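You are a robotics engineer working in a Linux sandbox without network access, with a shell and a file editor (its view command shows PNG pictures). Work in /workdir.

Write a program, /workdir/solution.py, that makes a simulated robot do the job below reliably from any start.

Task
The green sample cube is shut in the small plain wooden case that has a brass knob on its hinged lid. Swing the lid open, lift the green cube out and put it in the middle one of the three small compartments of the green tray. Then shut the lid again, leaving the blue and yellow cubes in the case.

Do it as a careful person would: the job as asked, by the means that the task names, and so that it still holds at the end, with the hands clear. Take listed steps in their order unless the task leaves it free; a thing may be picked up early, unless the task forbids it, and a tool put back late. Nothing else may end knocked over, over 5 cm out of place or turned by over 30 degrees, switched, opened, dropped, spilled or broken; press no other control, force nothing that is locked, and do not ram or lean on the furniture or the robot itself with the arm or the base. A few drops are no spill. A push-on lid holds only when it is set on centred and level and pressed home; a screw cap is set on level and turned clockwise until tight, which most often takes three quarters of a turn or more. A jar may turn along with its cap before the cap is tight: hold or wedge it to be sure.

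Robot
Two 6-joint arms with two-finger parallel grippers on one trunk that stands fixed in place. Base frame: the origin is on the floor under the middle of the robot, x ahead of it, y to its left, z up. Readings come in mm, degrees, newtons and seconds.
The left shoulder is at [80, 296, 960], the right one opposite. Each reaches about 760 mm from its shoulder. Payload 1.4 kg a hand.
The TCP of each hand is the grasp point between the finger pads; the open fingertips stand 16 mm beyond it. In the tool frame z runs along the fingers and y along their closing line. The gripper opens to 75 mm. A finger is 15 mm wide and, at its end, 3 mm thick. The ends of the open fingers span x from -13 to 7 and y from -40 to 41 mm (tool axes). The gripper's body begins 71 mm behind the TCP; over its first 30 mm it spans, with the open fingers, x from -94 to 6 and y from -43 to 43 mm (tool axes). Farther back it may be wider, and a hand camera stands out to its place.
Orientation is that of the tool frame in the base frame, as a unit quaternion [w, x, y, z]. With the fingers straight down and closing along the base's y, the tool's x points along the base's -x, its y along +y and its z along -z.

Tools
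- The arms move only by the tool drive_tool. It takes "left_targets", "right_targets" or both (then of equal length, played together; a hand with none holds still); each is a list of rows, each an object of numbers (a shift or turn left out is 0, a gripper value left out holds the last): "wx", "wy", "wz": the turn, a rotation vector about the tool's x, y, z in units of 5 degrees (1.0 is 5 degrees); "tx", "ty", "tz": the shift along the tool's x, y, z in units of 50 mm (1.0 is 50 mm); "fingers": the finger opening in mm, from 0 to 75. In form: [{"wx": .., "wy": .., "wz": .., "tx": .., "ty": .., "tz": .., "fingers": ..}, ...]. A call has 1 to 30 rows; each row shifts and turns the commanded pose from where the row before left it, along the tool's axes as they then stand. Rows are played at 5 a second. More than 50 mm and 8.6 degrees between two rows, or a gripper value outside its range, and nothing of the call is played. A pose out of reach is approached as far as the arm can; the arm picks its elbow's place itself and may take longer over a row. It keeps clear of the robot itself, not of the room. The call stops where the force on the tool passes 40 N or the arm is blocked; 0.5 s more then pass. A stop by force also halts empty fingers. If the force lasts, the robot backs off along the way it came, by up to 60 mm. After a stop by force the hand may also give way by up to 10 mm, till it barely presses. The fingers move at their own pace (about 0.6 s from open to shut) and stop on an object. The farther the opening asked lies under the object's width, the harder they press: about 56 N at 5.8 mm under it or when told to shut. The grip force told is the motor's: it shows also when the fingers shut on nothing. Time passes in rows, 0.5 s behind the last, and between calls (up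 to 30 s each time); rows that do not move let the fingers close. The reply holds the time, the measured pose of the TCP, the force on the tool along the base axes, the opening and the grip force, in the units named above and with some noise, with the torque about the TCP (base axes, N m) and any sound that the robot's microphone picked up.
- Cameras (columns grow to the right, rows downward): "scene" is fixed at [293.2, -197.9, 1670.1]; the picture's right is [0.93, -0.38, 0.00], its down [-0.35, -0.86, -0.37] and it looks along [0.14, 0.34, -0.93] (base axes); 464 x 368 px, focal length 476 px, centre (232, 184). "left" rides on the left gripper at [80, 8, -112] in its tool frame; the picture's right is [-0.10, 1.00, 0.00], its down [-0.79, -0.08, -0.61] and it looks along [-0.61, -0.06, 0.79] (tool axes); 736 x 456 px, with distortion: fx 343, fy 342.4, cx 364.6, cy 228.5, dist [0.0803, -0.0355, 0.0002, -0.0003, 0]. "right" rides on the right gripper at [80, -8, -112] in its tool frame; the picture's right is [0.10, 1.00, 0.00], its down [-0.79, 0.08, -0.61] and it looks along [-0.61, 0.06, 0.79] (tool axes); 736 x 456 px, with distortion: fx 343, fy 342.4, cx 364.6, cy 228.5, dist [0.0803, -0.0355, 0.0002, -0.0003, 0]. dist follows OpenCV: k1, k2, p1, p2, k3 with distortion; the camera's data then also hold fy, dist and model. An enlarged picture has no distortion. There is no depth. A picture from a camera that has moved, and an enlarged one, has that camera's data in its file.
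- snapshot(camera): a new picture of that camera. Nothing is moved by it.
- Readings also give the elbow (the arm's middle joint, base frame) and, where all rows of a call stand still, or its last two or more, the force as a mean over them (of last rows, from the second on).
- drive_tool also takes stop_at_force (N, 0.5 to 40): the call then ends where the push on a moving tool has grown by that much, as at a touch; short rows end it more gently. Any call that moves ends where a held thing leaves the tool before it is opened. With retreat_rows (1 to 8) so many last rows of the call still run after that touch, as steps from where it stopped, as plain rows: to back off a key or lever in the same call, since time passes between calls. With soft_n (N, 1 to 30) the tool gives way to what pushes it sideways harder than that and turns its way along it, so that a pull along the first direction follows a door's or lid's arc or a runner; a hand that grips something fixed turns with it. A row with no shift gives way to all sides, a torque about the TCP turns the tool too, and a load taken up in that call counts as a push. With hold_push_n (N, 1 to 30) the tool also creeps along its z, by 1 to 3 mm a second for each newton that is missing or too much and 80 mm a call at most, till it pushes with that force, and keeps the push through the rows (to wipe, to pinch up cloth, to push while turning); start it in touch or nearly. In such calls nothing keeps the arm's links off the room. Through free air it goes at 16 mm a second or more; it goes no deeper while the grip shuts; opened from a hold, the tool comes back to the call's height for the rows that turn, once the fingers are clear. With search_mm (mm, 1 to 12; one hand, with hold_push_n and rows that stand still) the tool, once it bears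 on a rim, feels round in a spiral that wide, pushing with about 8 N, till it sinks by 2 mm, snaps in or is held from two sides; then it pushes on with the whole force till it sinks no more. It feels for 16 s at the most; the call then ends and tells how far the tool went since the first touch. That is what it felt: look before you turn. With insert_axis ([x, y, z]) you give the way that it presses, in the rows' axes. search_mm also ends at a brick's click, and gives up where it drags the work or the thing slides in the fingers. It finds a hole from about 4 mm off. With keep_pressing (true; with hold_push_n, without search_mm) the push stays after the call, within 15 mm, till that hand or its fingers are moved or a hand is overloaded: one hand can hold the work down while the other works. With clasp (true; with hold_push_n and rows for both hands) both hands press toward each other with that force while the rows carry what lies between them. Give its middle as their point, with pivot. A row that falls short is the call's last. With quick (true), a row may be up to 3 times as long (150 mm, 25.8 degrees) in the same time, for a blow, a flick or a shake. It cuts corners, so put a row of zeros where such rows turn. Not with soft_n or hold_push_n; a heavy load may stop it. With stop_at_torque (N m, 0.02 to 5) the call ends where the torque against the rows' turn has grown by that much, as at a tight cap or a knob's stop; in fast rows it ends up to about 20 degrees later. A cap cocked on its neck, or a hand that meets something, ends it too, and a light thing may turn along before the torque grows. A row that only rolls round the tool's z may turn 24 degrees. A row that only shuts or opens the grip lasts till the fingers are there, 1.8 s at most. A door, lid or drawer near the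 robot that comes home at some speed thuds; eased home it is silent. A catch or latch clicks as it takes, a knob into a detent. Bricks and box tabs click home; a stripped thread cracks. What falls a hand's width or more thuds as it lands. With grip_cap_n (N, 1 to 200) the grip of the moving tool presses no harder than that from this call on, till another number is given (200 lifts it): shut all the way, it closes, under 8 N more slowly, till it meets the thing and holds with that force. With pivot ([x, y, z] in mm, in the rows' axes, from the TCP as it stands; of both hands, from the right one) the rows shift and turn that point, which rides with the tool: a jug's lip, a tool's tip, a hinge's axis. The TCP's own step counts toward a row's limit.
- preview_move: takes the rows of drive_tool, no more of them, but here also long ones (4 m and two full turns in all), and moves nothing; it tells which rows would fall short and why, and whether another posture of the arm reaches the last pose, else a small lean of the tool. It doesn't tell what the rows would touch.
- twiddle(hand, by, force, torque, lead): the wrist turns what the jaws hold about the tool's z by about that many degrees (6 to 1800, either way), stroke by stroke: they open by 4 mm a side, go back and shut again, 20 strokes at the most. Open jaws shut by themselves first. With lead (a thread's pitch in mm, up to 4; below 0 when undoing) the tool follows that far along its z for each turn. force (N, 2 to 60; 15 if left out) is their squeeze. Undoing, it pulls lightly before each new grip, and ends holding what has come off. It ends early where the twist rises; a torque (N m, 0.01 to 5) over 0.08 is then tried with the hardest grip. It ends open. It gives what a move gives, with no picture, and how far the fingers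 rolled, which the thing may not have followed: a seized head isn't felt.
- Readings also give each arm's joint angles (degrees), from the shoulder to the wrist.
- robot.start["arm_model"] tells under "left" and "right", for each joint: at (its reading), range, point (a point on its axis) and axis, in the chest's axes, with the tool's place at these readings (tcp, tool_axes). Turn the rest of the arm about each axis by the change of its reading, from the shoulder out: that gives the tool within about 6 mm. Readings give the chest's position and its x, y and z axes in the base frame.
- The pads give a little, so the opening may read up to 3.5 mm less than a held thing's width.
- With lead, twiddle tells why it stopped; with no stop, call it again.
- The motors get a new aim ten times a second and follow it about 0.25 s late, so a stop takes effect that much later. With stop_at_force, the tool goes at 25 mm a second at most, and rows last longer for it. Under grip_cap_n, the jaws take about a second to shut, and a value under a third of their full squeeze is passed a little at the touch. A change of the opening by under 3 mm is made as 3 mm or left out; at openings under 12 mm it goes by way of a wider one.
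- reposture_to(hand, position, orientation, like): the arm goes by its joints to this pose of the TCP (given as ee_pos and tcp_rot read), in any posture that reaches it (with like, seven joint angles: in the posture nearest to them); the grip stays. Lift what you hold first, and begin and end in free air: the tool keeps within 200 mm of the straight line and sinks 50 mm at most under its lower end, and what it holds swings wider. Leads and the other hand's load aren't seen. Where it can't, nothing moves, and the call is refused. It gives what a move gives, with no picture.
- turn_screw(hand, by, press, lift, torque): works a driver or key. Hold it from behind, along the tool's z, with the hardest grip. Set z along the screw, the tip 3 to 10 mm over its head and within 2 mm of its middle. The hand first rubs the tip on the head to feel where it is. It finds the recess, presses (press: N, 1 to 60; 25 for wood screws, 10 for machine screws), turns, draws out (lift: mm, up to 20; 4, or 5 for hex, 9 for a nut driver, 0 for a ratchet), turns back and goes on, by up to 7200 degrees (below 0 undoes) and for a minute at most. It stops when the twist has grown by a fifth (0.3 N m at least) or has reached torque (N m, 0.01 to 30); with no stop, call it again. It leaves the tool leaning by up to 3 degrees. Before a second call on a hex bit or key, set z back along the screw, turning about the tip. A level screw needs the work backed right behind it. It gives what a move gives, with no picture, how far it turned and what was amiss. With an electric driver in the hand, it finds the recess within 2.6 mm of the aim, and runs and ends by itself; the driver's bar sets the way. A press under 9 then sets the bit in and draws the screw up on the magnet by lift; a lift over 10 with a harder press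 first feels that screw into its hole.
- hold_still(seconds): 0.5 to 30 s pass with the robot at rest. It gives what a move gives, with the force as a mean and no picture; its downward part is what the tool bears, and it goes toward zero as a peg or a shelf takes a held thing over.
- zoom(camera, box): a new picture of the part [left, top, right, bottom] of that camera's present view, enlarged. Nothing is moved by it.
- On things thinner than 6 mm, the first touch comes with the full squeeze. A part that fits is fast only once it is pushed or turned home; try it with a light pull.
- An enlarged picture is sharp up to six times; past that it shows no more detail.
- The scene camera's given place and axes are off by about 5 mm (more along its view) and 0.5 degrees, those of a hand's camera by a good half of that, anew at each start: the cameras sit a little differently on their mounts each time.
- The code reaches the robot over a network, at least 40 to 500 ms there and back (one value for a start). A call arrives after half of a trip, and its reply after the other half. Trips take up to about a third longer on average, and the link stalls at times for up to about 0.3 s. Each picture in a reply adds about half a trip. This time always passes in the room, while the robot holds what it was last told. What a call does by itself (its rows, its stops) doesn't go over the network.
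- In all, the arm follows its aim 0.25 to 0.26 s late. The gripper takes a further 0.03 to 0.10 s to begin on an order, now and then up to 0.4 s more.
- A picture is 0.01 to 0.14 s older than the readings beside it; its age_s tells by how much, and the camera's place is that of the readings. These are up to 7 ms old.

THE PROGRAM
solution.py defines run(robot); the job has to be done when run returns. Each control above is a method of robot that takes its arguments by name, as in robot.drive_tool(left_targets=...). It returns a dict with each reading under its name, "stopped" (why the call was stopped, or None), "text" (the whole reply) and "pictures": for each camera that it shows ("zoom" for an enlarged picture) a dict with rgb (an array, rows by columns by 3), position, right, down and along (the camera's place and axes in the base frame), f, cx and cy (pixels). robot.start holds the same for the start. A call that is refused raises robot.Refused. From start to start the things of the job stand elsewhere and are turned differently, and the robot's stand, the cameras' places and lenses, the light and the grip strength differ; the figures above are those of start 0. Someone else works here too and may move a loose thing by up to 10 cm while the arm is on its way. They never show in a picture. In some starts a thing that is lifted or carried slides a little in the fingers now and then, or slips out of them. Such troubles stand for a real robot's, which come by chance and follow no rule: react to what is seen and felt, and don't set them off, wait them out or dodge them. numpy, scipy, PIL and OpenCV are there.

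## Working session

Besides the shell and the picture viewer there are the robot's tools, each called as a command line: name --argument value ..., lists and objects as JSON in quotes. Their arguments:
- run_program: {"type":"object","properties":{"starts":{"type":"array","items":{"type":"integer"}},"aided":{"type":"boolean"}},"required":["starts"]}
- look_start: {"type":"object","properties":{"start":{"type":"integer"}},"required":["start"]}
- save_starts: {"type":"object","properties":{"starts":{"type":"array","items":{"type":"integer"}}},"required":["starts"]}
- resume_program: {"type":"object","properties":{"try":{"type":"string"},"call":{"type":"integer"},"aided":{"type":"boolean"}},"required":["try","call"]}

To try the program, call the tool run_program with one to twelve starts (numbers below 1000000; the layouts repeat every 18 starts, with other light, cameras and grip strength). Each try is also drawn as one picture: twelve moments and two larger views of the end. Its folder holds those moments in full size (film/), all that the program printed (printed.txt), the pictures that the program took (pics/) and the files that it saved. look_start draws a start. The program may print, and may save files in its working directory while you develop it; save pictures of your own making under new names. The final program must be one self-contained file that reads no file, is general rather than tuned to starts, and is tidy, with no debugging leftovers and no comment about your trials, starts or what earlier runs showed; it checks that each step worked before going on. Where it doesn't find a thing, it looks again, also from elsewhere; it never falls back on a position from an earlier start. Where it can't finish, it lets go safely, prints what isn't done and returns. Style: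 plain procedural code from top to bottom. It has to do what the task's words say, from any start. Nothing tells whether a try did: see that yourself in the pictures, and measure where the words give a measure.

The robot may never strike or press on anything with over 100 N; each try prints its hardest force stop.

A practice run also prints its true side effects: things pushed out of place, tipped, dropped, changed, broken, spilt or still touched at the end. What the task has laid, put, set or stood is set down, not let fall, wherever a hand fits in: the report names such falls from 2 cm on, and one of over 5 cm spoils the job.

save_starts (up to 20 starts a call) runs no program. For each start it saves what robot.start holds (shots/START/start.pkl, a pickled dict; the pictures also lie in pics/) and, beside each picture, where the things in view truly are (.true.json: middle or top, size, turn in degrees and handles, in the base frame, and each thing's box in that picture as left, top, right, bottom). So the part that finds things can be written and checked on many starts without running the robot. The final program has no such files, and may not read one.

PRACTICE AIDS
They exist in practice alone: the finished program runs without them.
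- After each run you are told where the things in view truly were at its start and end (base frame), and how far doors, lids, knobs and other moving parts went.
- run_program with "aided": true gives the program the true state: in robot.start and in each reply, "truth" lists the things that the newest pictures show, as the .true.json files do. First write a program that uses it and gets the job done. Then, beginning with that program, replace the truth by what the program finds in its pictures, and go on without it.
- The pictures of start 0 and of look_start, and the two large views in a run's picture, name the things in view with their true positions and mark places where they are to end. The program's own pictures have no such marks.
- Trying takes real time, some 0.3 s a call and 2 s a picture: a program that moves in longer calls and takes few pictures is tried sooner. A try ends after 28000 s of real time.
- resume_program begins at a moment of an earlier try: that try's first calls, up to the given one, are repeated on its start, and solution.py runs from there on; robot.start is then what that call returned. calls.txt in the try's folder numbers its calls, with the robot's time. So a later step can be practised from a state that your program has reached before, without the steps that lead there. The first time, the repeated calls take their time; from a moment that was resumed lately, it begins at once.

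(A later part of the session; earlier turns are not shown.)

```bash
cd /workdir && sed -n 800,1135p dev/main.py; cat dev/harness.py
```

```text
    """Look for a thing with the hands' cameras, at one place after another."""
    for place in places_to_look(job, name):
        options = [(arm, shift(*place[:3, 3]) @ pointing(heading, tilt) @ shift(10, 0, -210))
                   for arm in job.arms.values() for heading in (-30, 0, 30) for tilt in (10, 25)]
        arm, pose = max(options, key=lambda option: joint_room(option[0], option[1:]))
        set_fingers(job, arm, 75)
        seen = travel(job, arm, pose, 40)
        if seen:
            view = hand_view(job, arm)
            if name == "cube":
                sight(job, arm, view, nearest_holder(job, place))
            seen = sight(job, arm, view, name) != "unseen"
        park(job, arm)
        if seen:
            return True
    return False


def survey(job):
    """With the hands out of the way, find the case, its lid's angle, the tray and the cube."""
    for arm in job.arms.values():
        park(job, arm)
    whole = scene_view(job)
    for name in ("case", "tray"):
        if not find_in_scene(job, whole, name) and not scan(job, name):
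            raise RuntimeError("the %s was not found" % name)
    job.things.pop("cube", None)
    if (job.lid > 20 or "cube" in job.known) and not find_in_scene(job, whole, "cube"):
        scan(job, "cube")


# ---------------------------------------------------------------- the lid


def at_knob(job, plan, angle):
    """The hand's pose, were its grasp point in the middle of the knob at this angle of the lid.

    The knob's round head swivels between the pads, so the hand turns less than the lid does.
    """
    tilt = 45 + (plan.tilt - 45) * angle / LID_OPEN
    return job.things["case"] @ lid_pose(angle) @ KNOB @ pointing(plan.heading, tilt)


def knob_grip(job, plan, angle):
    return at_knob(job, plan, angle) @ shift(*plan.hold)


def off_lid(job, pose, angle, away, back):
    """A pose of the hand, taken away from the lid's face and drawn back along the fingers."""
    normal = (job.things["case"] @ lid_pose(angle))[:3, 2]
    return shift(*(away * normal)) @ pose @ shift(0, 0, -back)


def off_knob(job, plan, angle, back):
    return off_lid(job, knob_grip(job, plan, angle), angle, 12, back)


def plan_swing(job):
    """The hand, and its way of holding the knob, that leave the joints most room over the arc."""
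    best, best_score = None, -np.inf
    headings, tilts = range(-180, 180, 15), range(60, 85, 6)
    for arm, heading, tilt in itertools.product(job.arms.values(), headings, tilts):
        plan = SimpleNamespace(arm=arm, heading=heading, tilt=tilt, hold=(2, 0, -6))
        if knob_grip(job, plan, 0)[0, 2] < 0.3:
            continue
        arc = [knob_grip(job, plan, angle) for angle in (0, 35, 70, LID_OPEN)]
        first, last = (off_knob(job, plan, angle, 110) for angle in (0, LID_OPEN))
        room = joint_room(arm, [first] + arc + [last])
        score = min(room, 22) - 0.3 * tilt - max(tilt - 78, 0) - 0.02 * abs(heading + 30)
        if room > 3 and score > best_score:
            best, best_score = plan, score
    if best is None:
        raise RuntimeError("no hand can follow the lid's arc")
    return best


def holds_knob(arm):
    return 6 < arm.opening < 22


def take_knob(job, plan):
    arm = plan.arm
    set_fingers(job, arm, 75)
    if not (travel(job, arm, off_knob(job, plan, job.lid, 110)) and check(job, arm, "case")):
        return False
    set_fingers(job, arm, KNOB_OPENING)
    if not (move(job, arm, [off_knob(job, plan, job.lid, 35)], 15) and check(job, arm, "case")):
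        return False
    for _ in range(3):
        if not (settle(job, arm, knob_grip(job, plan, job.lid)) and check(job, arm, "case")):
            return False
        if distance(hand_pose(arm), knob_grip(job, plan, job.lid)) < 3:
            break
    set_fingers(job, arm, 0, grip_cap_n=KNOB_FORCE)
    return holds_knob(arm)


def follow_arc(job, plan, stops):
    """Carry the knob through these angles, slowly to the last; whether it was held all the way.

    At each stop a look tells anew where the hinge is, so that the hand doesn't drag the case.
    """
    arm = plan.arm
    for stop in stops:
        last = stop == stops[-1]
        angles = np.linspace(job.lid, stop, int(abs(stop - job.lid) / (0.5 if last else 3)) + 2)
        if not move(job, arm, [knob_grip(job, plan, angle) for angle in angles[1:]], 10):
            return False
        job.lid = max(stop, 0)
        if not holds_knob(arm):
            return False
        if not last:
            view = hand_view(job, arm)
            view.lid_doubt = 3
            if sight(job, arm, view, "case") != "unseen":
                plan.hold = between(at_knob(job, plan, job.lid), hand_pose(arm))[:3, 3]
    return True


def swing_lid(job, open_it):
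    """Swing the lid open or shut by its knob, let go and draw back."""
    plan = plan_swing(job)
    arm = plan.arm
    if take_knob(job, plan):
        stops = [25, 50, 75, 96, LID_OPEN - 2] if open_it else [80, 55, 30, 9, -2]
        ahead = [stop for stop in stops if (stop > job.lid) == open_it]
        if not follow_arc(job, plan, ahead) and holds_knob(arm) and job.lid < 90:
            follow_arc(job, plan, [min(job.lid, 9), -2])
    set_fingers(job, arm, KNOB_OPENING)
    here = hand_pose(arm)
    if distance(here, knob_grip(job, plan, job.lid)) < 60:
        way = [off_lid(job, here, job.lid, away, back) for away, back in ((14, 8), (25, 70))]
        move(job, arm, way, 12)
    job.lid = LID_OPEN if job.lid > 85 else 0


# ---------------------------------------------------------------- the cube


def cube_grip(heading, tilt):
    """The hand on the upper part of the cube, seen from the cube's middle."""
    return turn("z", heading) @ shift(-4, 0, 7) @ pointing(0, tilt)


def raised(pose, height):
    return shift(0, 0, height) @ pose


def set_down_pose(floor, heading, tilt, held):
    """The hand's pose that stands the held cube on this spot."""
    facing = pointing(yaw_of(floor) + heading, tilt)
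    corners = apply(facing @ held, CUBE)
    foot = [*corners.mean(axis=0)[:2], corners[:, 2].min()]
    return shift(*(floor[:3, 3] - foot)) @ facing


def best_of(job, arm, poses, opening, least_gap=0):
    """Of a pose for each heading, the one that the hand comes straight down to most comfortably."""
    options = []
    for heading, pose in poses.items():
        gap = clearance(job, [raised(pose, height) for height in (0, 8, 16, 30, 50)], opening)
        room = joint_room(arm, [raised(pose, 70), pose]) if gap > least_gap else 0
        if room >= 4:
            rating = min(gap, 9) + 0.4 * min(room, 18)
            options.append(SimpleNamespace(heading=heading, rating=rating))
    return max(options, key=lambda option: option.rating, default=None)


def plan_set_down(job, arm, floor, tilt, held):
    poses = {heading: set_down_pose(floor, heading, tilt, held)
             for heading in np.arange(-90, 91, 10) - yaw_of(floor)}
    return best_of(job, arm, poses, RELEASE_OPENING)


def plan_carry(job, cube, floor):
    """A hand and a grip that serve both for taking the cube and for setting it on this spot.

    Where the cube lies close to a wall, the fingers open less and may brush it.
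    """
    for opening, least_gap in ((44, 0), (38, -2)):
        plans = []
        for arm, tilt in itertools.product(job.arms.values(), range(5, 55, 5)):
            poses = {heading: cube @ cube_grip(heading, tilt) for heading in (0, 90, 180, 270)}
            pick = best_of(job, arm, poses, opening, least_gap)
            down = pick and plan_set_down(job, arm, floor, tilt, np.linalg.inv(cube_grip(0, tilt)))
            if down:
                rating = pick.rating + down.rating - 0.1 * tilt
                plans.append(SimpleNamespace(arm=arm, tilt=tilt, heading=pick.heading,
                                             opening=opening, rating=rating))
        if plans:
            return max(plans, key=lambda plan: plan.rating)
    return None


def holds_cube(arm):
    return 24 < arm.opening < 36


def take_cube(job, plan):
    arm, grip = plan.arm, cube_grip(plan.heading, plan.tilt)
    set_fingers(job, arm, 75)
    far = raised(job.things["cube"] @ grip, 45) @ shift(0, 0, -80)
    if not (travel(job, arm, far) and check(job, arm, "cube")):
        return False
    set_fingers(job, arm, plan.opening)
    near = raised(job.things["cube"] @ grip, 50)
    if not (travel(job, arm, near, 15) and check(job, arm, "cube")):
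        return False
    pose = job.things["cube"] @ grip
    if settle(job, arm, raised(pose, 28), 3) and settle(job, arm, pose, 2.5):
        set_fingers(job, arm, 0, grip_cap_n=CUBE_FORCE)
    if holds_cube(arm):
        arm.held = between(hand_pose(arm), job.things["cube"] @ turn("z", plan.heading))
        arm.held[1, 3] = 0
    else:
        set_fingers(job, arm, plan.opening)
    move(job, arm, [raised(pose, 62)], 10)
    return arm.held is not None and holds_cube(arm)


def put_cube(job, plan, name, spot):
    """Stand the held cube on a spot that is given in the frame of the case or the tray."""
    def above(height):
        pose = set_down_pose(job.things[name] @ spot, down.heading, plan.tilt, arm.held)
        return raised(pose, height)

    arm = plan.arm
    for _ in range(4):
        down = plan_set_down(job, arm, job.things[name] @ spot, plan.tilt, arm.held)
        if not (down and travel(job, arm, above(PASSING_HEIGHT[name]), 20) and holds_cube(arm)):
            return False
        seen = sight(job, arm, hand_view(job, arm), name)
        if seen == "unseen":
            find_in_scene(job, scene_view(job), name)
        elif seen == "there" and settle(job, arm, above(PASSING_HEIGHT[name] - 7), 3):
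            if check(job, arm, name):
                break
    else:
        return False
    if not (holds_cube(arm) and settle(job, arm, above(15), 3)):
        return False
    settle(job, arm, above(-1), 5)
    set_fingers(job, arm, RELEASE_OPENING)
    clear, arm.held = above(70), None
    return move(job, arm, [clear], 10)


def let_go(job, arm):
    """Lower a cube that is still held until it stands; then open the fingers and rise."""
    if arm.held is not None and holds_cube(arm):
        depth = (hand_pose(arm) @ arm.held)[2, 3] - 15 - job.table
        step = between(arm.command, raised(arm.command, -depth / 30))
        drive(job, arm, [row_of(step)] * 30, stop_at_force=15)
        arm.command, arm.stopped = arm.reading, True
        set_fingers(job, arm, RELEASE_OPENING)
        move(job, arm, [raised(hand_pose(arm), 70)], 10)
    arm.held = None


def move_cube(job):
    """Carry the cube to its compartment or, if no hand reaches that far, to a rest on the way."""
    tray = job.things["tray"]
    goal = tray @ COMPARTMENT
    for spot in [COMPARTMENT] + RESTS:
        plan = plan_carry(job, job.things["cube"], tray @ spot)
        if plan and (spot is COMPARTMENT or plan_carry(job, raised(tray @ spot, 15), goal)):
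            break
    else:
        raise RuntimeError("no hand can take the cube to its compartment")
    if take_cube(job, plan):
        places = [("tray", each) for each in [spot] + RESTS]
        if job.lid > 85:
            places.append(("case", CASE_FLOOR))
        for name, place in places:
            if put_cube(job, plan, name, place) or not holds_cube(plan.arm):
                break
    let_go(job, plan.arm)


def cube_is_placed(job):
    if "cube" not in job.things:
        return False
    x, y, z = between(job.things["tray"] @ COMPARTMENT, job.things["cube"])[:3, 3]
    return abs(x) < COMPARTMENT_HALF[0] - 10 and abs(y) < COMPARTMENT_HALF[1] - 10 and z < 28


# ---------------------------------------------------------------- the job


def work(job):
    """Take the step that the scene calls for, again and again, until the job is seen done."""
    for _ in range(15):
        survey(job)
        seen, is_open = "cube" in job.things, job.lid > 85
        if cube_is_placed(job) and job.lid < 6:
            return
        if cube_is_placed(job):
            swing_lid(job, open_it=False)
        elif seen and (is_open or not inside(job, "case", job.things["cube"])):
            move_cube(job)
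        elif not is_open:
            swing_lid(job, open_it=True)
        else:
            swing_lid(job, open_it=False)
            raise RuntimeError("the green cube was not found")
    raise RuntimeError("a step failed too often")


def give_up(job, trouble):
    for arm in job.arms.values():
        let_go(job, arm)
        set_fingers(job, arm, max(arm.opening, KNOB_OPENING))
        park(job, arm)
    print("Stopped: %s." % trouble)
    if not cube_is_placed(job):
        print("Not done: the green cube was not seen in the tray's middle small compartment.")
    if job.lid >= 6:
        print("Not done: the lid is not shut.")


def run(robot):
    start = robot.start
    job = SimpleNamespace(robot=robot, things={}, known={}, table=None, lid=0, arms={}, casts={})
    for camera, picture in start["pictures"].items():
        job.casts[camera] = colour_cast(picture)
    for side in ("left", "right"):
        job.arms[side] = make_arm(start, side)
        hand_view(job, job.arms[side], start["pictures"][side])
    try:
        work(job)
        print("Done: the green cube is in its compartment and the lid is shut.")
    except (RuntimeError, robot.Refused) as trouble:
        give_up(job, trouble)

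# ======== development harness
import time as _time, pickle as _pickle, traceback as _tb
np.set_printoptions(precision=1,suppress=True,linewidth=220)
_D=SimpleNamespace(f=None,t=0,n=0,job=None,truth=None,depth=0,last=None,seen={},recs=[])
def _log(*a):
    print('%6.1f'%_D.t,' '*_D.depth,*a,file=_D.f,flush=True)
def _ps(T): return '%s yaw %.1f'%(T[:3,3],yaw_of(T))
def _wrap(name,after=None,before=None):
    f=globals()[name]
    def g(*a,**k):
        if before: before(*a,**k)
        _D.depth+=bool(before); t=_time.process_time()
        try: r=f(*a,**k)
        finally: _D.depth-=bool(before)
        if after: after(r,_time.process_time()-t,*a,**k)
        return r
    globals()[name]=g
def _draw(view,name,found):
    im=np.clip(view.rgb-4,0,255).astype(np.uint8); im[view.hidden>0]=im[view.hidden>0]//2+np.uint8([60,0,60])
    if found is not None:
        parts=shape_of(name,found.angle); w,n=outline(view,parts,found.pose)
        for p in project(view,apply(found.pose,w@np.vstack(parts))): cv2.circle(im,tuple(np.round(p).astype(int)),1,(255,0,0),-1)
    _D.n+=1; cv2.putText(im,'%s t=%.0f'%(name,_D.t),(5,im.shape[0]-8),0,.6,(255,255,0),2); cv2.imwrite('d%02d.jpg'%_D.n,im[...,::-1]); return _D.n
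def _reg(r,dt,job,arm,view,name,found):
    _log('see',name,'same' if r else 'MOVED',_ps(found.pose),'lid %.1f n %d share %.2f'%(found.angle,found.count,found.share),'twist',spin_of(arm.twist),'offset',arm.offset,'img',_draw(view,name,found),'' if arm.held is None else ('held',arm.held[:3,3],spin_of(arm.held)))
_wrap('register',_reg)
_wrap('sight',lambda r,dt,job,arm,view,name: r=='unseen' and _log('UNSEEN',name,'img',_draw(view,name,None)))
_sight=sight
def sight(job,arm,view,name):
    _D.recs.append(dict(name=name,side=arm.side,png=_D.png,meta=_D.meta,cast=job.casts[arm.side],pose=view.pose.copy(),hidden=np.packbits(view.hidden),things=dict(job.things),lid=job.lid,table=job.table,lid_doubt=view.lid_doubt,t=_D.t,hand=hand_pose(arm),held=arm.held))
    return _sight(job,arm,view,name)
_wrap('find_in_scene',lambda r,dt,job,whole,name:_log('scene',name,r and _ps(job.things[name]),'lid %.1f cpu %.1f'%(job.lid,dt)))
_wrap('move',lambda r,dt,job,arm,poses,step=30:_log('move',arm.side[0],'ok' if r else 'FAILED',poses[-1][:3,3],len(poses),'err',hand_pose(arm)[:3,3]-poses[-1][:3,3],'q',arm.angles.round(),'F',_D.last[arm.side+'_wrist_force'],'open',arm.opening))
_wrap('set_fingers',lambda r,dt,job,arm,o,**k:o==0 and _log('grip',arm.opening))
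_wrap('travel',lambda r,dt,job,arm,goal,*a:(not r or dt>1.5) and _log('travel',r and 'ok' or 'FAILED',goal[:3,3],'cpu %.1f'%dt))
_wrap('plan_swing',lambda r,dt,job:_log('plan',r.arm.side,r.heading,r.tilt,'cpu %.1f'%dt))
_wrap('plan_carry',lambda r,dt,*a:_log('plan',r and (r.arm.side,r.tilt),'cpu %.1f'%dt))
for _n in ['survey','swing_lid','take_knob','follow_arc','take_cube','put_cube','scan','park']:
    _wrap(_n,(lambda n:lambda r,dt,*a,**k:r is False and _log(n,'FAILED'))(_n),(lambda n:lambda *a,**k:n!='park' and _log('>>',n))(_n))
class _Spy:
    def __init__(s,r): s._r=r; s.start=r.start; s.Refused=r.Refused
    def __getattr__(s,n):
        f=getattr(s._r,n)
        def g(**k):
            r=f(**k); _D.t=r.get('t',_D.t)
            if n=='drive_tool':
                _D.last=r
                extra=[l for l in r['text'].split('\n') if not l.startswith(('left','right','chest','t:'))]
                if r['stopped'] or extra: _log('TEXT',r['stopped'],extra)
            if n=='snapshot':
                p=r['pictures'][k['camera']]; _D.png=cv2.imencode('.png',p['rgb'])[1]; _D.meta={a:b for a,b in p.items() if a!='rgb'}
            if n=='snapshot' and r.get('truth'):
                tt=[(t['name'][-8:],t.get('centre'),t.get('now',t.get('yaw'))) for t in r['truth'] if t['name'] in('cube case','cube case lid','compartment tray') or 'green' in t['name']]
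                new=[x for x in tt if _D.seen.get(x[0])!=x]; _D.seen.update({x[0]:x for x in tt})
                if new: _log('   truth',new)
            return r
        return g
_run=run
def run(robot):
    _D.f=open('dbg.txt','w')
    try: _run(_Spy(robot))
    except Exception: _log(_tb.format_exc()); print('EXC',_tb.format_exc()[-300:])
    _pickle.dump(_D.recs,open('recs.pkl','wb'))
```

```bash
cd /workdir && cat dev/main.py dev/harness.py > solution.py && python -c "import ast;ast.parse(open('solution.py').read())" && cat dev/an.py
```

```text
import sys,re,glob,numpy as np
for d in sorted(glob.glob('/workdir/runs/%s*'%sys.argv[1]),key=lambda d:(d.split('/')[-1][:3],int(d.split('start')[1]))):
    L=open(d+'/dbg.txt').read().split('\n')
    F=[(np.linalg.norm(eval(m.group(1))),l[:6].strip()) for l in L if (m:=re.search(r' F (\[.*?\])',l))]
    sh=[(float(m.group(2)),m.group(1),l[:6].strip()) for l in L if (m:=re.search(r'see (\w+).*share ([\d.]+)',l))]
    print(d.split('/')[-1],'T',L[-2][:6],'Fmax %.0f@%s'%max(F),'minshare',min(sh) if sh else None,'grips',[l.split()[-1] for l in L if ' grip ' in l],'plans',[l.split('plan')[1].split('cpu')[0].strip() for l in L if ' plan ' in l])
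    for l in L:
        if re.search('INJECT|MOVED|FAILED|UNSEEN|TEXT|scan|Traceback|Error|SLIP',l): print('     ',l[:170])
```

run_program --starts '[200,201,202,203,204,205,206,207,208,209,210,211]'

```text
start 200: the program ran to its end; ended at 145 s after 79 calls; force stops 0; side effects: none; picture: runs/018_start200/film.png
truly, at the start (base frame, mm): cube case lid middle [590.0, 171.0, 802.0], turned to -0.0 degrees (shut 0.0, open 105.0); tray's small middle compartment top [487.0, -150.0, 754.0], turned -90.0 degrees; cube case middle [590.0, 170.0, 774.0], turned 180.0 degrees; compartment tray middle [560.0, -150.0, 767.0], turned -90.0 degrees
truly, at the end (base frame, mm): cube case lid middle [583.0, 171.0, 802.0], turned to -0.0 degrees (shut 0.0, open 105.0); cube middle [491.0, -151.0, 769.0], turned -100.0 degrees; tray's small middle compartment top [487.0, -150.0, 754.0], turned -90.0 degrees
truly, parts that move: cube case lid turns from 0 (shut) to 105 (open) degrees: -0 at the start, -0 to 105 on the way, -0 at the end; read key slides from 0 (shut) to 2 (open) mm: -0 at the start, -0 to -0 on the way, -0 at the end; turntable key slides from 0 (shut) to 2 (open) mm: -0 at the start, -0 to -0 on the way, -0 at the end
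Done: the green cube is in its compartment and the lid is shut.

start 201: the program ran to its end; ended at 129 s after 80 calls; force stops 0; side effects: none; picture: runs/018_start201/film.png
truly, at the start (base frame, mm): cube case lid middle [540.0, 121.0, 802.0], turned to -0.0 degrees (shut 0.0, open 105.0); tray's small middle compartment top [437.0, -200.0, 754.0], turned -90.0 degrees; cube case middle [540.0, 120.0, 774.0], turned -180.0 degrees; compartment tray middle [510.0, -200.0, 767.0], turned -90.0 degrees
truly, at the end (base frame, mm): cube case lid middle [534.0, 122.0, 802.0], turned to -0.0 degrees (shut 0.0, open 105.0); cube middle [438.0, -199.0, 769.0], turned -90.0 degrees; tray's small middle compartment top [437.0, -200.0, 754.0], turned -90.0 degrees; cube middle [624.0, -469.0, 765.0], turned -90.0 degrees; cube middle [624.0, -508.0, 765.0], turned -87.0 degrees; cube middle [626.0, -431.0, 765.0], turned -96.0 degrees; compartment tray middle [510.0, -200.0, 767.0], turned -90.0 degrees; cube middle [626.0, -547.0, 765.0], turned -87.0 degrees
truly, parts that move: cube case lid turns from 0 (shut) to 105 (open) degrees: -0 at the start, -0 to 105 on the way, -0 at the end; read key slides from 0 (shut) to 2 (open) mm: -0 at the start, -0 to -0 on the way, -0 at the end; turntable key slides from 0 (shut) to 2 (open) mm: -0 at the start, -0 to -0 on the way, -0 at the end
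Done: the green cube is in its compartment and the lid is shut.

start 202: the program ran to its end; ended at 130 s after 85 calls; force stops 0; side effects: none; picture: runs/018_start202/film.png
truly, at the start (base frame, mm): cube case lid middle [540.0, 171.0, 802.0], turned to -0.0 degrees (shut 0.0, open 105.0); tray's small middle compartment top [437.0, -150.0, 754.0], turned -90.0 degrees; cube case middle [540.0, 170.0, 774.0], turned 180.0 degrees; compartment tray middle [510.0, -150.0, 767.0], turned -90.0 degrees
truly, at the end (base frame, mm): cube case lid middle [535.0, 168.0, 802.0], turned to -0.0 degrees (shut 0.0, open 105.0); cube middle [440.0, -154.0, 769.0], turned -120.0 degrees; tray's small middle compartment top [437.0, -150.0, 754.0], turned -90.0 degrees; cube middle [486.0, 188.0, 770.0], turned -88.0 degrees; cube middle [624.0, -458.0, 765.0], turned -88.0 degrees; cube middle [626.0, -497.0, 765.0], turned -87.0 degrees; cube middle [624.0, -419.0, 765.0], turned -90.0 degrees; cube middle [626.0, -381.0, 765.0], turned -96.0 degrees
truly, parts that move: cube case lid turns from 0 (shut) to 105 (open) degrees: -0 at the start, -0 to 105 on the way, -0 at the end; read key slides from 0 (shut) to 2 (open) mm: -0 at the start, -0 to -0 on the way, -0 at the end; turntable key slides from 0 (shut) to 2 (open) mm: -0 at the start, -0 to -0 on the way, -0 at the end
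Done: the green cube is in its compartment and the lid is shut.

start 203: the program ran to its end; ended at 132 s after 85 calls; force stops 0; side effects: none; picture: runs/018_start203/film.png
truly, at the start (base frame, mm): cube case lid middle [490.0, 121.0, 802.0], turned to -0.0 degrees (shut 0.0, open 105.0); tray's small middle compartment top [387.0, -200.0, 754.0], turned -90.0 degrees; compartment tray middle [460.0, -200.0, 767.0], turned -90.0 degrees; cube case middle [490.0, 120.0, 774.0], turned 180.0 degrees
truly, at the end (base frame, mm): cube case lid middle [488.0, 117.0, 802.0], turned to -0.0 degrees (shut 0.0, open 105.0); cube middle [388.0, -205.0, 769.0], turned -80.0 degrees; tray's small middle compartment top [387.0, -200.0, 754.0], turned -90.0 degrees; cube middle [574.0, -469.0, 765.0], turned -90.0 degrees; cube middle [573.0, -508.0, 765.0], turned -88.0 degrees; cube middle [576.0, -431.0, 765.0], turned -96.0 degrees; cube middle [576.0, -547.0, 765.0], turned -87.0 degrees; compartment tray middle [460.0, -200.0, 767.0], turned -90.0 degrees; cube middle [440.0, 137.0, 770.0], turned -89.0 degrees; sorting board middle [610.0, 360.0, 758.0], turned -90.0 degrees
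truly, parts that move: cube case lid turns from 0 (shut) to 105 (open) degrees: -0 at the start, -0 to 105 on the way, -0 at the end; read key slides from 0 (shut) to 2 (open) mm: -0 at the start, -0 to -0 on the way, -0 at the end; turntable key slides from 0 (shut) to 2 (open) mm: -0 at the start, -0 to -0 on the way, -0 at the end
Done: the green cube is in its compartment and the lid is shut.

start 204: the program ran to its end; ended at 123 s after 78 calls; force stops 0; side effects: none; picture: runs/018_start204/film.png
truly, at the start (base frame, mm): cube case lid middle [590.0, 171.0, 802.0], turned to -0.0 degrees (shut 0.0, open 105.0); tray's small middle compartment top [487.0, -150.0, 754.0], turned -90.0 degrees; cube case middle [590.0, 170.0, 774.0], turned 180.0 degrees; compartment tray middle [560.0, -150.0, 767.0], turned -90.0 degrees
truly, at the end (base frame, mm): cube case lid middle [586.0, 169.0, 802.0], turned to -0.0 degrees (shut 0.0, open 105.0); cube middle [491.0, -151.0, 769.0], turned -111.0 degrees; tray's small middle compartment top [487.0, -150.0, 754.0], turned -90.0 degrees
truly, parts that move: cube case lid turns from 0 (shut) to 105 (open) degrees: -0 at the start, -0 to 105 on the way, -0 at the end; read key slides from 0 (shut) to 2 (open) mm: -0 at the start, -0 to -0 on the way, -0 at the end; turntable key slides from 0 (shut) to 2 (open) mm: -0 at the start, -0 to -0 on the way, -0 at the end
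Done: the green cube is in its compartment and the lid is shut.

start 205: the program ran to its end; ended at 157 s after 82 calls; force stops 0; side effects: none; picture: runs/018_start205/film.png
truly, at the start (base frame, mm): cube case lid middle [540.0, 121.0, 802.0], turned to -0.0 degrees (shut 0.0, open 105.0); tray's small middle compartment top [437.0, -200.0, 754.0], turned -90.0 degrees; cube case middle [540.0, 120.0, 774.0], turned -180.0 degrees; compartment tray middle [510.0, -200.0, 767.0], turned -90.0 degrees
truly, at the end (base frame, mm): cube case lid middle [538.0, 120.0, 802.0], turned to -0.0 degrees (shut 0.0, open 105.0); cube middle [440.0, -198.0, 769.0], turned -89.0 degrees; tray's small middle compartment top [437.0, -200.0, 754.0], turned -90.0 degrees; cube middle [624.0, -469.0, 765.0], turned -90.0 degrees; compartment tray middle [510.0, -200.0, 767.0], turned -90.0 degrees; cube middle [626.0, -431.0, 765.0], turned -96.0 degrees; cube middle [624.0, -508.0, 765.0], turned -87.0 degrees; cube middle [626.0, -547.0, 765.0], turned -87.0 degrees
truly, parts that move: cube case lid turns from 0 (shut) to 105 (open) degrees: -0 at the start, -0 to 105 on the way, -0 at the end; read key slides from 0 (shut) to 2 (open) mm: -0 at the start, -0 to -0 on the way, -0 at the end; turntable key slides from 0 (shut) to 2 (open) mm: -0 at the start, -0 to -0 on the way, -0 at the end
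Done: the green cube is in its compartment and the lid is shut.

start 206: the program ran to its end; ended at 149 s after 89 calls; force stops 0; side effects: none; picture: runs/018_start206/film.png
truly, at the start (base frame, mm): cube case lid middle [490.0, 121.0, 802.0], turned to -0.0 degrees (shut 0.0, open 105.0); tray's small middle compartment top [387.0, -200.0, 754.0], turned -90.0 degrees; cube case middle [490.0, 120.0, 774.0], turned 180.0 degrees; compartment tray middle [460.0, -200.0, 767.0], turned -90.0 degrees; read key middle [658.0, 112.0, 776.0], slid to -0.0 (shut 0.0, open 2.0)
truly, at the end (base frame, mm): cube case lid middle [485.0, 126.0, 802.0], turned to -0.0 degrees (shut 0.0, open 105.0); cube middle [387.0, -204.0, 769.0], turned -170.0 degrees; tray's small middle compartment top [387.0, -200.0, 754.0], turned -90.0 degrees; cube middle [574.0, -469.0, 765.0], turned -90.0 degrees; cube middle [573.0, -508.0, 765.0], turned -88.0 degrees; cube middle [576.0, -431.0, 765.0], turned -96.0 degrees; cube middle [576.0, -547.0, 765.0], turned -87.0 degrees; compartment tray middle [460.0, -200.0, 767.0], turned -90.0 degrees; cube middle [437.0, 147.0, 770.0], turned -90.0 degrees; sorting board middle [610.0, 360.0, 758.0], turned -90.0 degrees
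truly, parts that move: cube case lid turns from 0 (shut) to 105 (open) degrees: -0 at the start, -0 to 105 on the way, -0 at the end; read key slides from 0 (shut) to 2 (open) mm: -0 at the start, -0 to -0 on the way, -0 at the end; turntable key slides from 0 (shut) to 2 (open) mm: -0 at the start, -0 to -0 on the way, -0 at the end
Done: the green cube is in its compartment and the lid is shut.

start 207: the program ran to its end; ended at 134 s after 83 calls; force stops 0; side effects: none; picture: runs/018_start207/film.png
truly, at the start (base frame, mm): cube case lid middle [590.0, 171.0, 802.0], turned to -0.0 degrees (shut 0.0, open 105.0); tray's small middle compartment top [487.0, -150.0, 754.0], turned -90.0 degrees; cube case middle [590.0, 170.0, 774.0], turned 180.0 degrees; compartment tray middle [560.0, -150.0, 767.0], turned -90.0 degrees
truly, at the end (base frame, mm): cube case lid middle [584.0, 170.0, 802.0], turned to -0.0 degrees (shut 0.0, open 105.0); cube middle [491.0, -151.0, 769.0], turned -101.0 degrees; tray's small middle compartment top [487.0, -150.0, 754.0], turned -90.0 degrees; cube middle [536.0, 191.0, 770.0], turned -90.0 degrees
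truly, parts that move: cube case lid turns from 0 (shut) to 105 (open) degrees: -0 at the start, -0 to 105 on the way, -0 at the end; read key slides from 0 (shut) to 2 (open) mm: -0 at the start, -0 to -0 on the way, -0 at the end; turntable key slides from 0 (shut) to 2 (open) mm: -0 at the start, -0 to -0 on the way, -0 at the end
Done: the green cube is in its compartment and the lid is shut.

start 208: the program ran to its end; ended at 126 s after 80 calls; force stops 0; side effects: none; picture: runs/018_start208/film.png
truly, at the start (base frame, mm): cube case lid middle [540.0, 121.0, 802.0], turned to -0.0 degrees (shut 0.0, open 105.0); tray's small middle compartment top [437.0, -200.0, 754.0], turned -90.0 degrees; compartment tray middle [510.0, -200.0, 767.0], turned -90.0 degrees; cube case middle [540.0, 120.0, 774.0], turned 180.0 degrees
truly, at the end (base frame, mm): cube case lid middle [533.0, 124.0, 802.0], turned to -0.0 degrees (shut 0.0, open 105.0); cube middle [439.0, -198.0, 769.0], turned -91.0 degrees; tray's small middle compartment top [437.0, -200.0, 754.0], turned -90.0 degrees; cube middle [624.0, -469.0, 765.0], turned -90.0 degrees; cube middle [623.0, -508.0, 765.0], turned -88.0 degrees; cube middle [626.0, -431.0, 765.0], turned -96.0 degrees; compartment tray middle [510.0, -200.0, 767.0], turned -90.0 degrees; cube middle [626.0, -547.0, 765.0], turned -87.0 degrees
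truly, parts that move: cube case lid turns from 0 (shut) to 105 (open) degrees: -0 at the start, -0 to 105 on the way, -0 at the end; read key slides from 0 (shut) to 2 (open) mm: -0 at the start, -0 to -0 on the way, -0 at the end; turntable key slides from 0 (shut) to 2 (open) mm: -0 at the start, -0 to -0 on the way, -0 at the end
Done: the green cube is in its compartment and the lid is shut.

start 209: the program ran to its end; ended at 149 s after 91 calls; force stops 0; side effects: none; picture: runs/018_start209/film.png
truly, at the start (base frame, mm): cube case lid middle [540.0, 121.0, 802.0], turned to -0.0 degrees (shut 0.0, open 105.0); tray's small middle compartment top [437.0, -200.0, 754.0], turned -90.0 degrees; compartment tray middle [510.0, -200.0, 767.0], turned -90.0 degrees; cube case middle [540.0, 120.0, 774.0], turned 180.0 degrees
truly, at the end (base frame, mm): cube case lid middle [538.0, 118.0, 802.0], turned to -0.0 degrees (shut 0.0, open 105.0); cube middle [436.0, -202.0, 769.0], turned -159.0 degrees; tray's small middle compartment top [437.0, -200.0, 754.0], turned -90.0 degrees; cube middle [624.0, -469.0, 765.0], turned -90.0 degrees; cube middle [623.0, -508.0, 765.0], turned -88.0 degrees; cube middle [626.0, -431.0, 765.0], turned -96.0 degrees; cube middle [626.0, -547.0, 765.0], turned -87.0 degrees; compartment tray middle [510.0, -200.0, 767.0], turned -90.0 degrees
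truly, parts that move: cube case lid turns from 0 (shut) to 105 (open) degrees: -0 at the start, -0 to 105 on the way, -0 at the end; read key slides from 0 (shut) to 2 (open) mm: -0 at the start, -0 to -0 on the way, -0 at the end; turntable key slides from 0 (shut) to 2 (open) mm: -0 at the start, -0 to -0 on the way, -0 at the end
Done: the green cube is in its compartment and the lid is shut.

start 210: the program ran to its end; ended at 148 s after 84 calls; force stops 0; side effects: none; picture: runs/018_start210/film.png
truly, at the start (base frame, mm): cube case lid middle [540.0, 121.0, 802.0], turned to -0.0 degrees (shut 0.0, open 105.0); tray's small middle compartment top [437.0, -200.0, 754.0], turned -90.0 degrees; cube case middle [540.0, 120.0, 774.0], turned 180.0 degrees; compartment tray middle [510.0, -200.0, 767.0], turned -90.0 degrees
truly, at the end (base frame, mm): cube case lid middle [536.0, 121.0, 802.0], turned to -0.0 degrees (shut 0.0, open 105.0); cube middle [441.0, -199.0, 769.0], turned -90.0 degrees; tray's small middle compartment top [437.0, -200.0, 754.0], turned -90.0 degrees; cube middle [624.0, -469.0, 765.0], turned -90.0 degrees; cube middle [623.0, -508.0, 765.0], turned -88.0 degrees; cube middle [626.0, -431.0, 765.0], turned -96.0 degrees; compartment tray middle [510.0, -200.0, 767.0], turned -90.0 degrees; cube middle [626.0, -547.0, 765.0], turned -87.0 degrees
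truly, parts that move: cube case lid turns from 0 (shut) to 105 (open) degrees: -0 at the start, -0 to 105 on the way, -0 at the end; read key slides from 0 (shut) to 2 (open) mm: -0 at the start, -0 to -0 on the way, -0 at the end; turntable key slides from 0 (shut) to 2 (open) mm: -0 at the start, -0 to -0 on the way, -0 at the end
Done: the green cube is in its compartment and the lid is shut.

start 211: the program ran to its end; ended at 129 s after 80 calls; force stops 0; side effects: none; picture: runs/018_start211/film.png
truly, at the start (base frame, mm): cube case lid middle [540.0, 121.0, 802.0], turned to -0.0 degrees (shut 0.0, open 105.0); tray's small middle compartment top [437.0, -200.0, 754.0], turned -90.0 degrees; cube case middle [540.0, 120.0, 774.0], turned 180.0 degrees; compartment tray middle [510.0, -200.0, 767.0], turned -90.0 degrees
truly, at the end (base frame, mm): cube case lid middle [535.0, 121.0, 802.0], turned to -0.0 degrees (shut 0.0, open 105.0); cube middle [440.0, -198.0, 769.0], turned -91.0 degrees; tray's small middle compartment top [437.0, -200.0, 754.0], turned -90.0 degrees; compartment tray middle [510.0, -200.0, 767.0], turned -90.0 degrees; cube middle [624.0, -469.0, 765.0], turned -90.0 degrees; cube middle [626.0, -431.0, 765.0], turned -96.0 degrees; cube middle [623.0, -508.0, 765.0], turned -88.0 degrees; cube middle [626.0, -547.0, 765.0], turned -87.0 degrees
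truly, parts that move: cube case lid turns from 0 (shut) to 105 (open) degrees: -0 at the start, -0 to 105 on the way, -0 at the end; read key slides from 0 (shut) to 2 (open) mm: -0 at the start, -0 to -0 on the way, -0 at the end; turntable key slides from 0 (shut) to 2 (open) mm: -0 at the start, -0 to -0 on the way, -0 at the end
Done: the green cube is in its compartment and the lid is shut.
```

```bash
cd /workdir && python dev/an.py 018
```

```text
018_start200 T  142.5 Fmax 17@81.7 minshare (0.93, 'case', '61.5') grips ['17.1', '29.4', '17.1'] plans ['left -30 72', "('left', 45)", 'left -30 72']
018_start201 T  127.6 Fmax 15@59.7 minshare (0.87, 'case', '59.7') grips ['17.0', '29.3', '17.3'] plans ['left -30 78', "('right', 50)", 'left -30 72']
018_start202 T  127.2 Fmax 14@72.4 minshare (0.92, 'case', '101.2') grips ['17.1', '29.4', '17.1'] plans ['left -30 72', "('left', 30)", 'left -30 72']
       121.2    TEXT None ['heard: thud']
018_start203 T  130.1 Fmax 12@72.6 minshare (0.75, 'case', '25.6') grips ['17.1', '29.3', '17.1'] plans ['left -30 78', "('left', 35)", 'left -30 78']
       124.4    TEXT None ['heard: thud']
018_start204 T  120.9 Fmax 15@69.4 minshare (0.92, 'case', '51.5') grips ['17.1', '29.4', '17.1'] plans ['left -30 72', "('left', 40)", 'left -30 72']
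018_start205 T  153.8 Fmax 11@39.4 minshare (0.89, 'tray', '92.0') grips ['17.2', '29.4', '17.3'] plans ['left -30 78', "('right', 50)", 'left -30 78']
018_start206 T  145.6 Fmax 15@81.3 minshare (0.91, 'case', '117.8') grips ['17.1', '29.3', '17.1'] plans ['left -30 78', "('left', 35)", 'left -30 78']
018_start207 T  132.3 Fmax 13@36.7 minshare (0.92, 'case', '54.8') grips ['17.2', '29.2', '17.2'] plans ['left -30 72', "('left', 45)", 'left -30 72']
018_start208 T  123.5 Fmax 14@53.7 minshare (0.89, 'case', '57.2') grips ['17.1', '29.3', '17.5'] plans ['left -30 78', "('right', 50)", 'left -30 78']
018_start209 T  145.9 Fmax 11@89.3 minshare (0.9, 'case', '56.7') grips ['17.2', '29.3', '17.2'] plans ['left -30 78', "('left', 40)", 'left -30 78']
       139.6    TEXT None ['heard: thud']
018_start210 T  144.7 Fmax 15@65.9 minshare (0.89, 'case', '65.9') grips ['17.1', '29.2', '17.2'] plans ['left -30 78', "('right', 50)", 'left -30 78']
018_start211 T  126.9 Fmax 16@59.2 minshare (0.91, 'tray', '75.8') grips ['17.1', '29.3', '17.4'] plans ['left -30 78', "('right', 50)", 'left -30 78']
```

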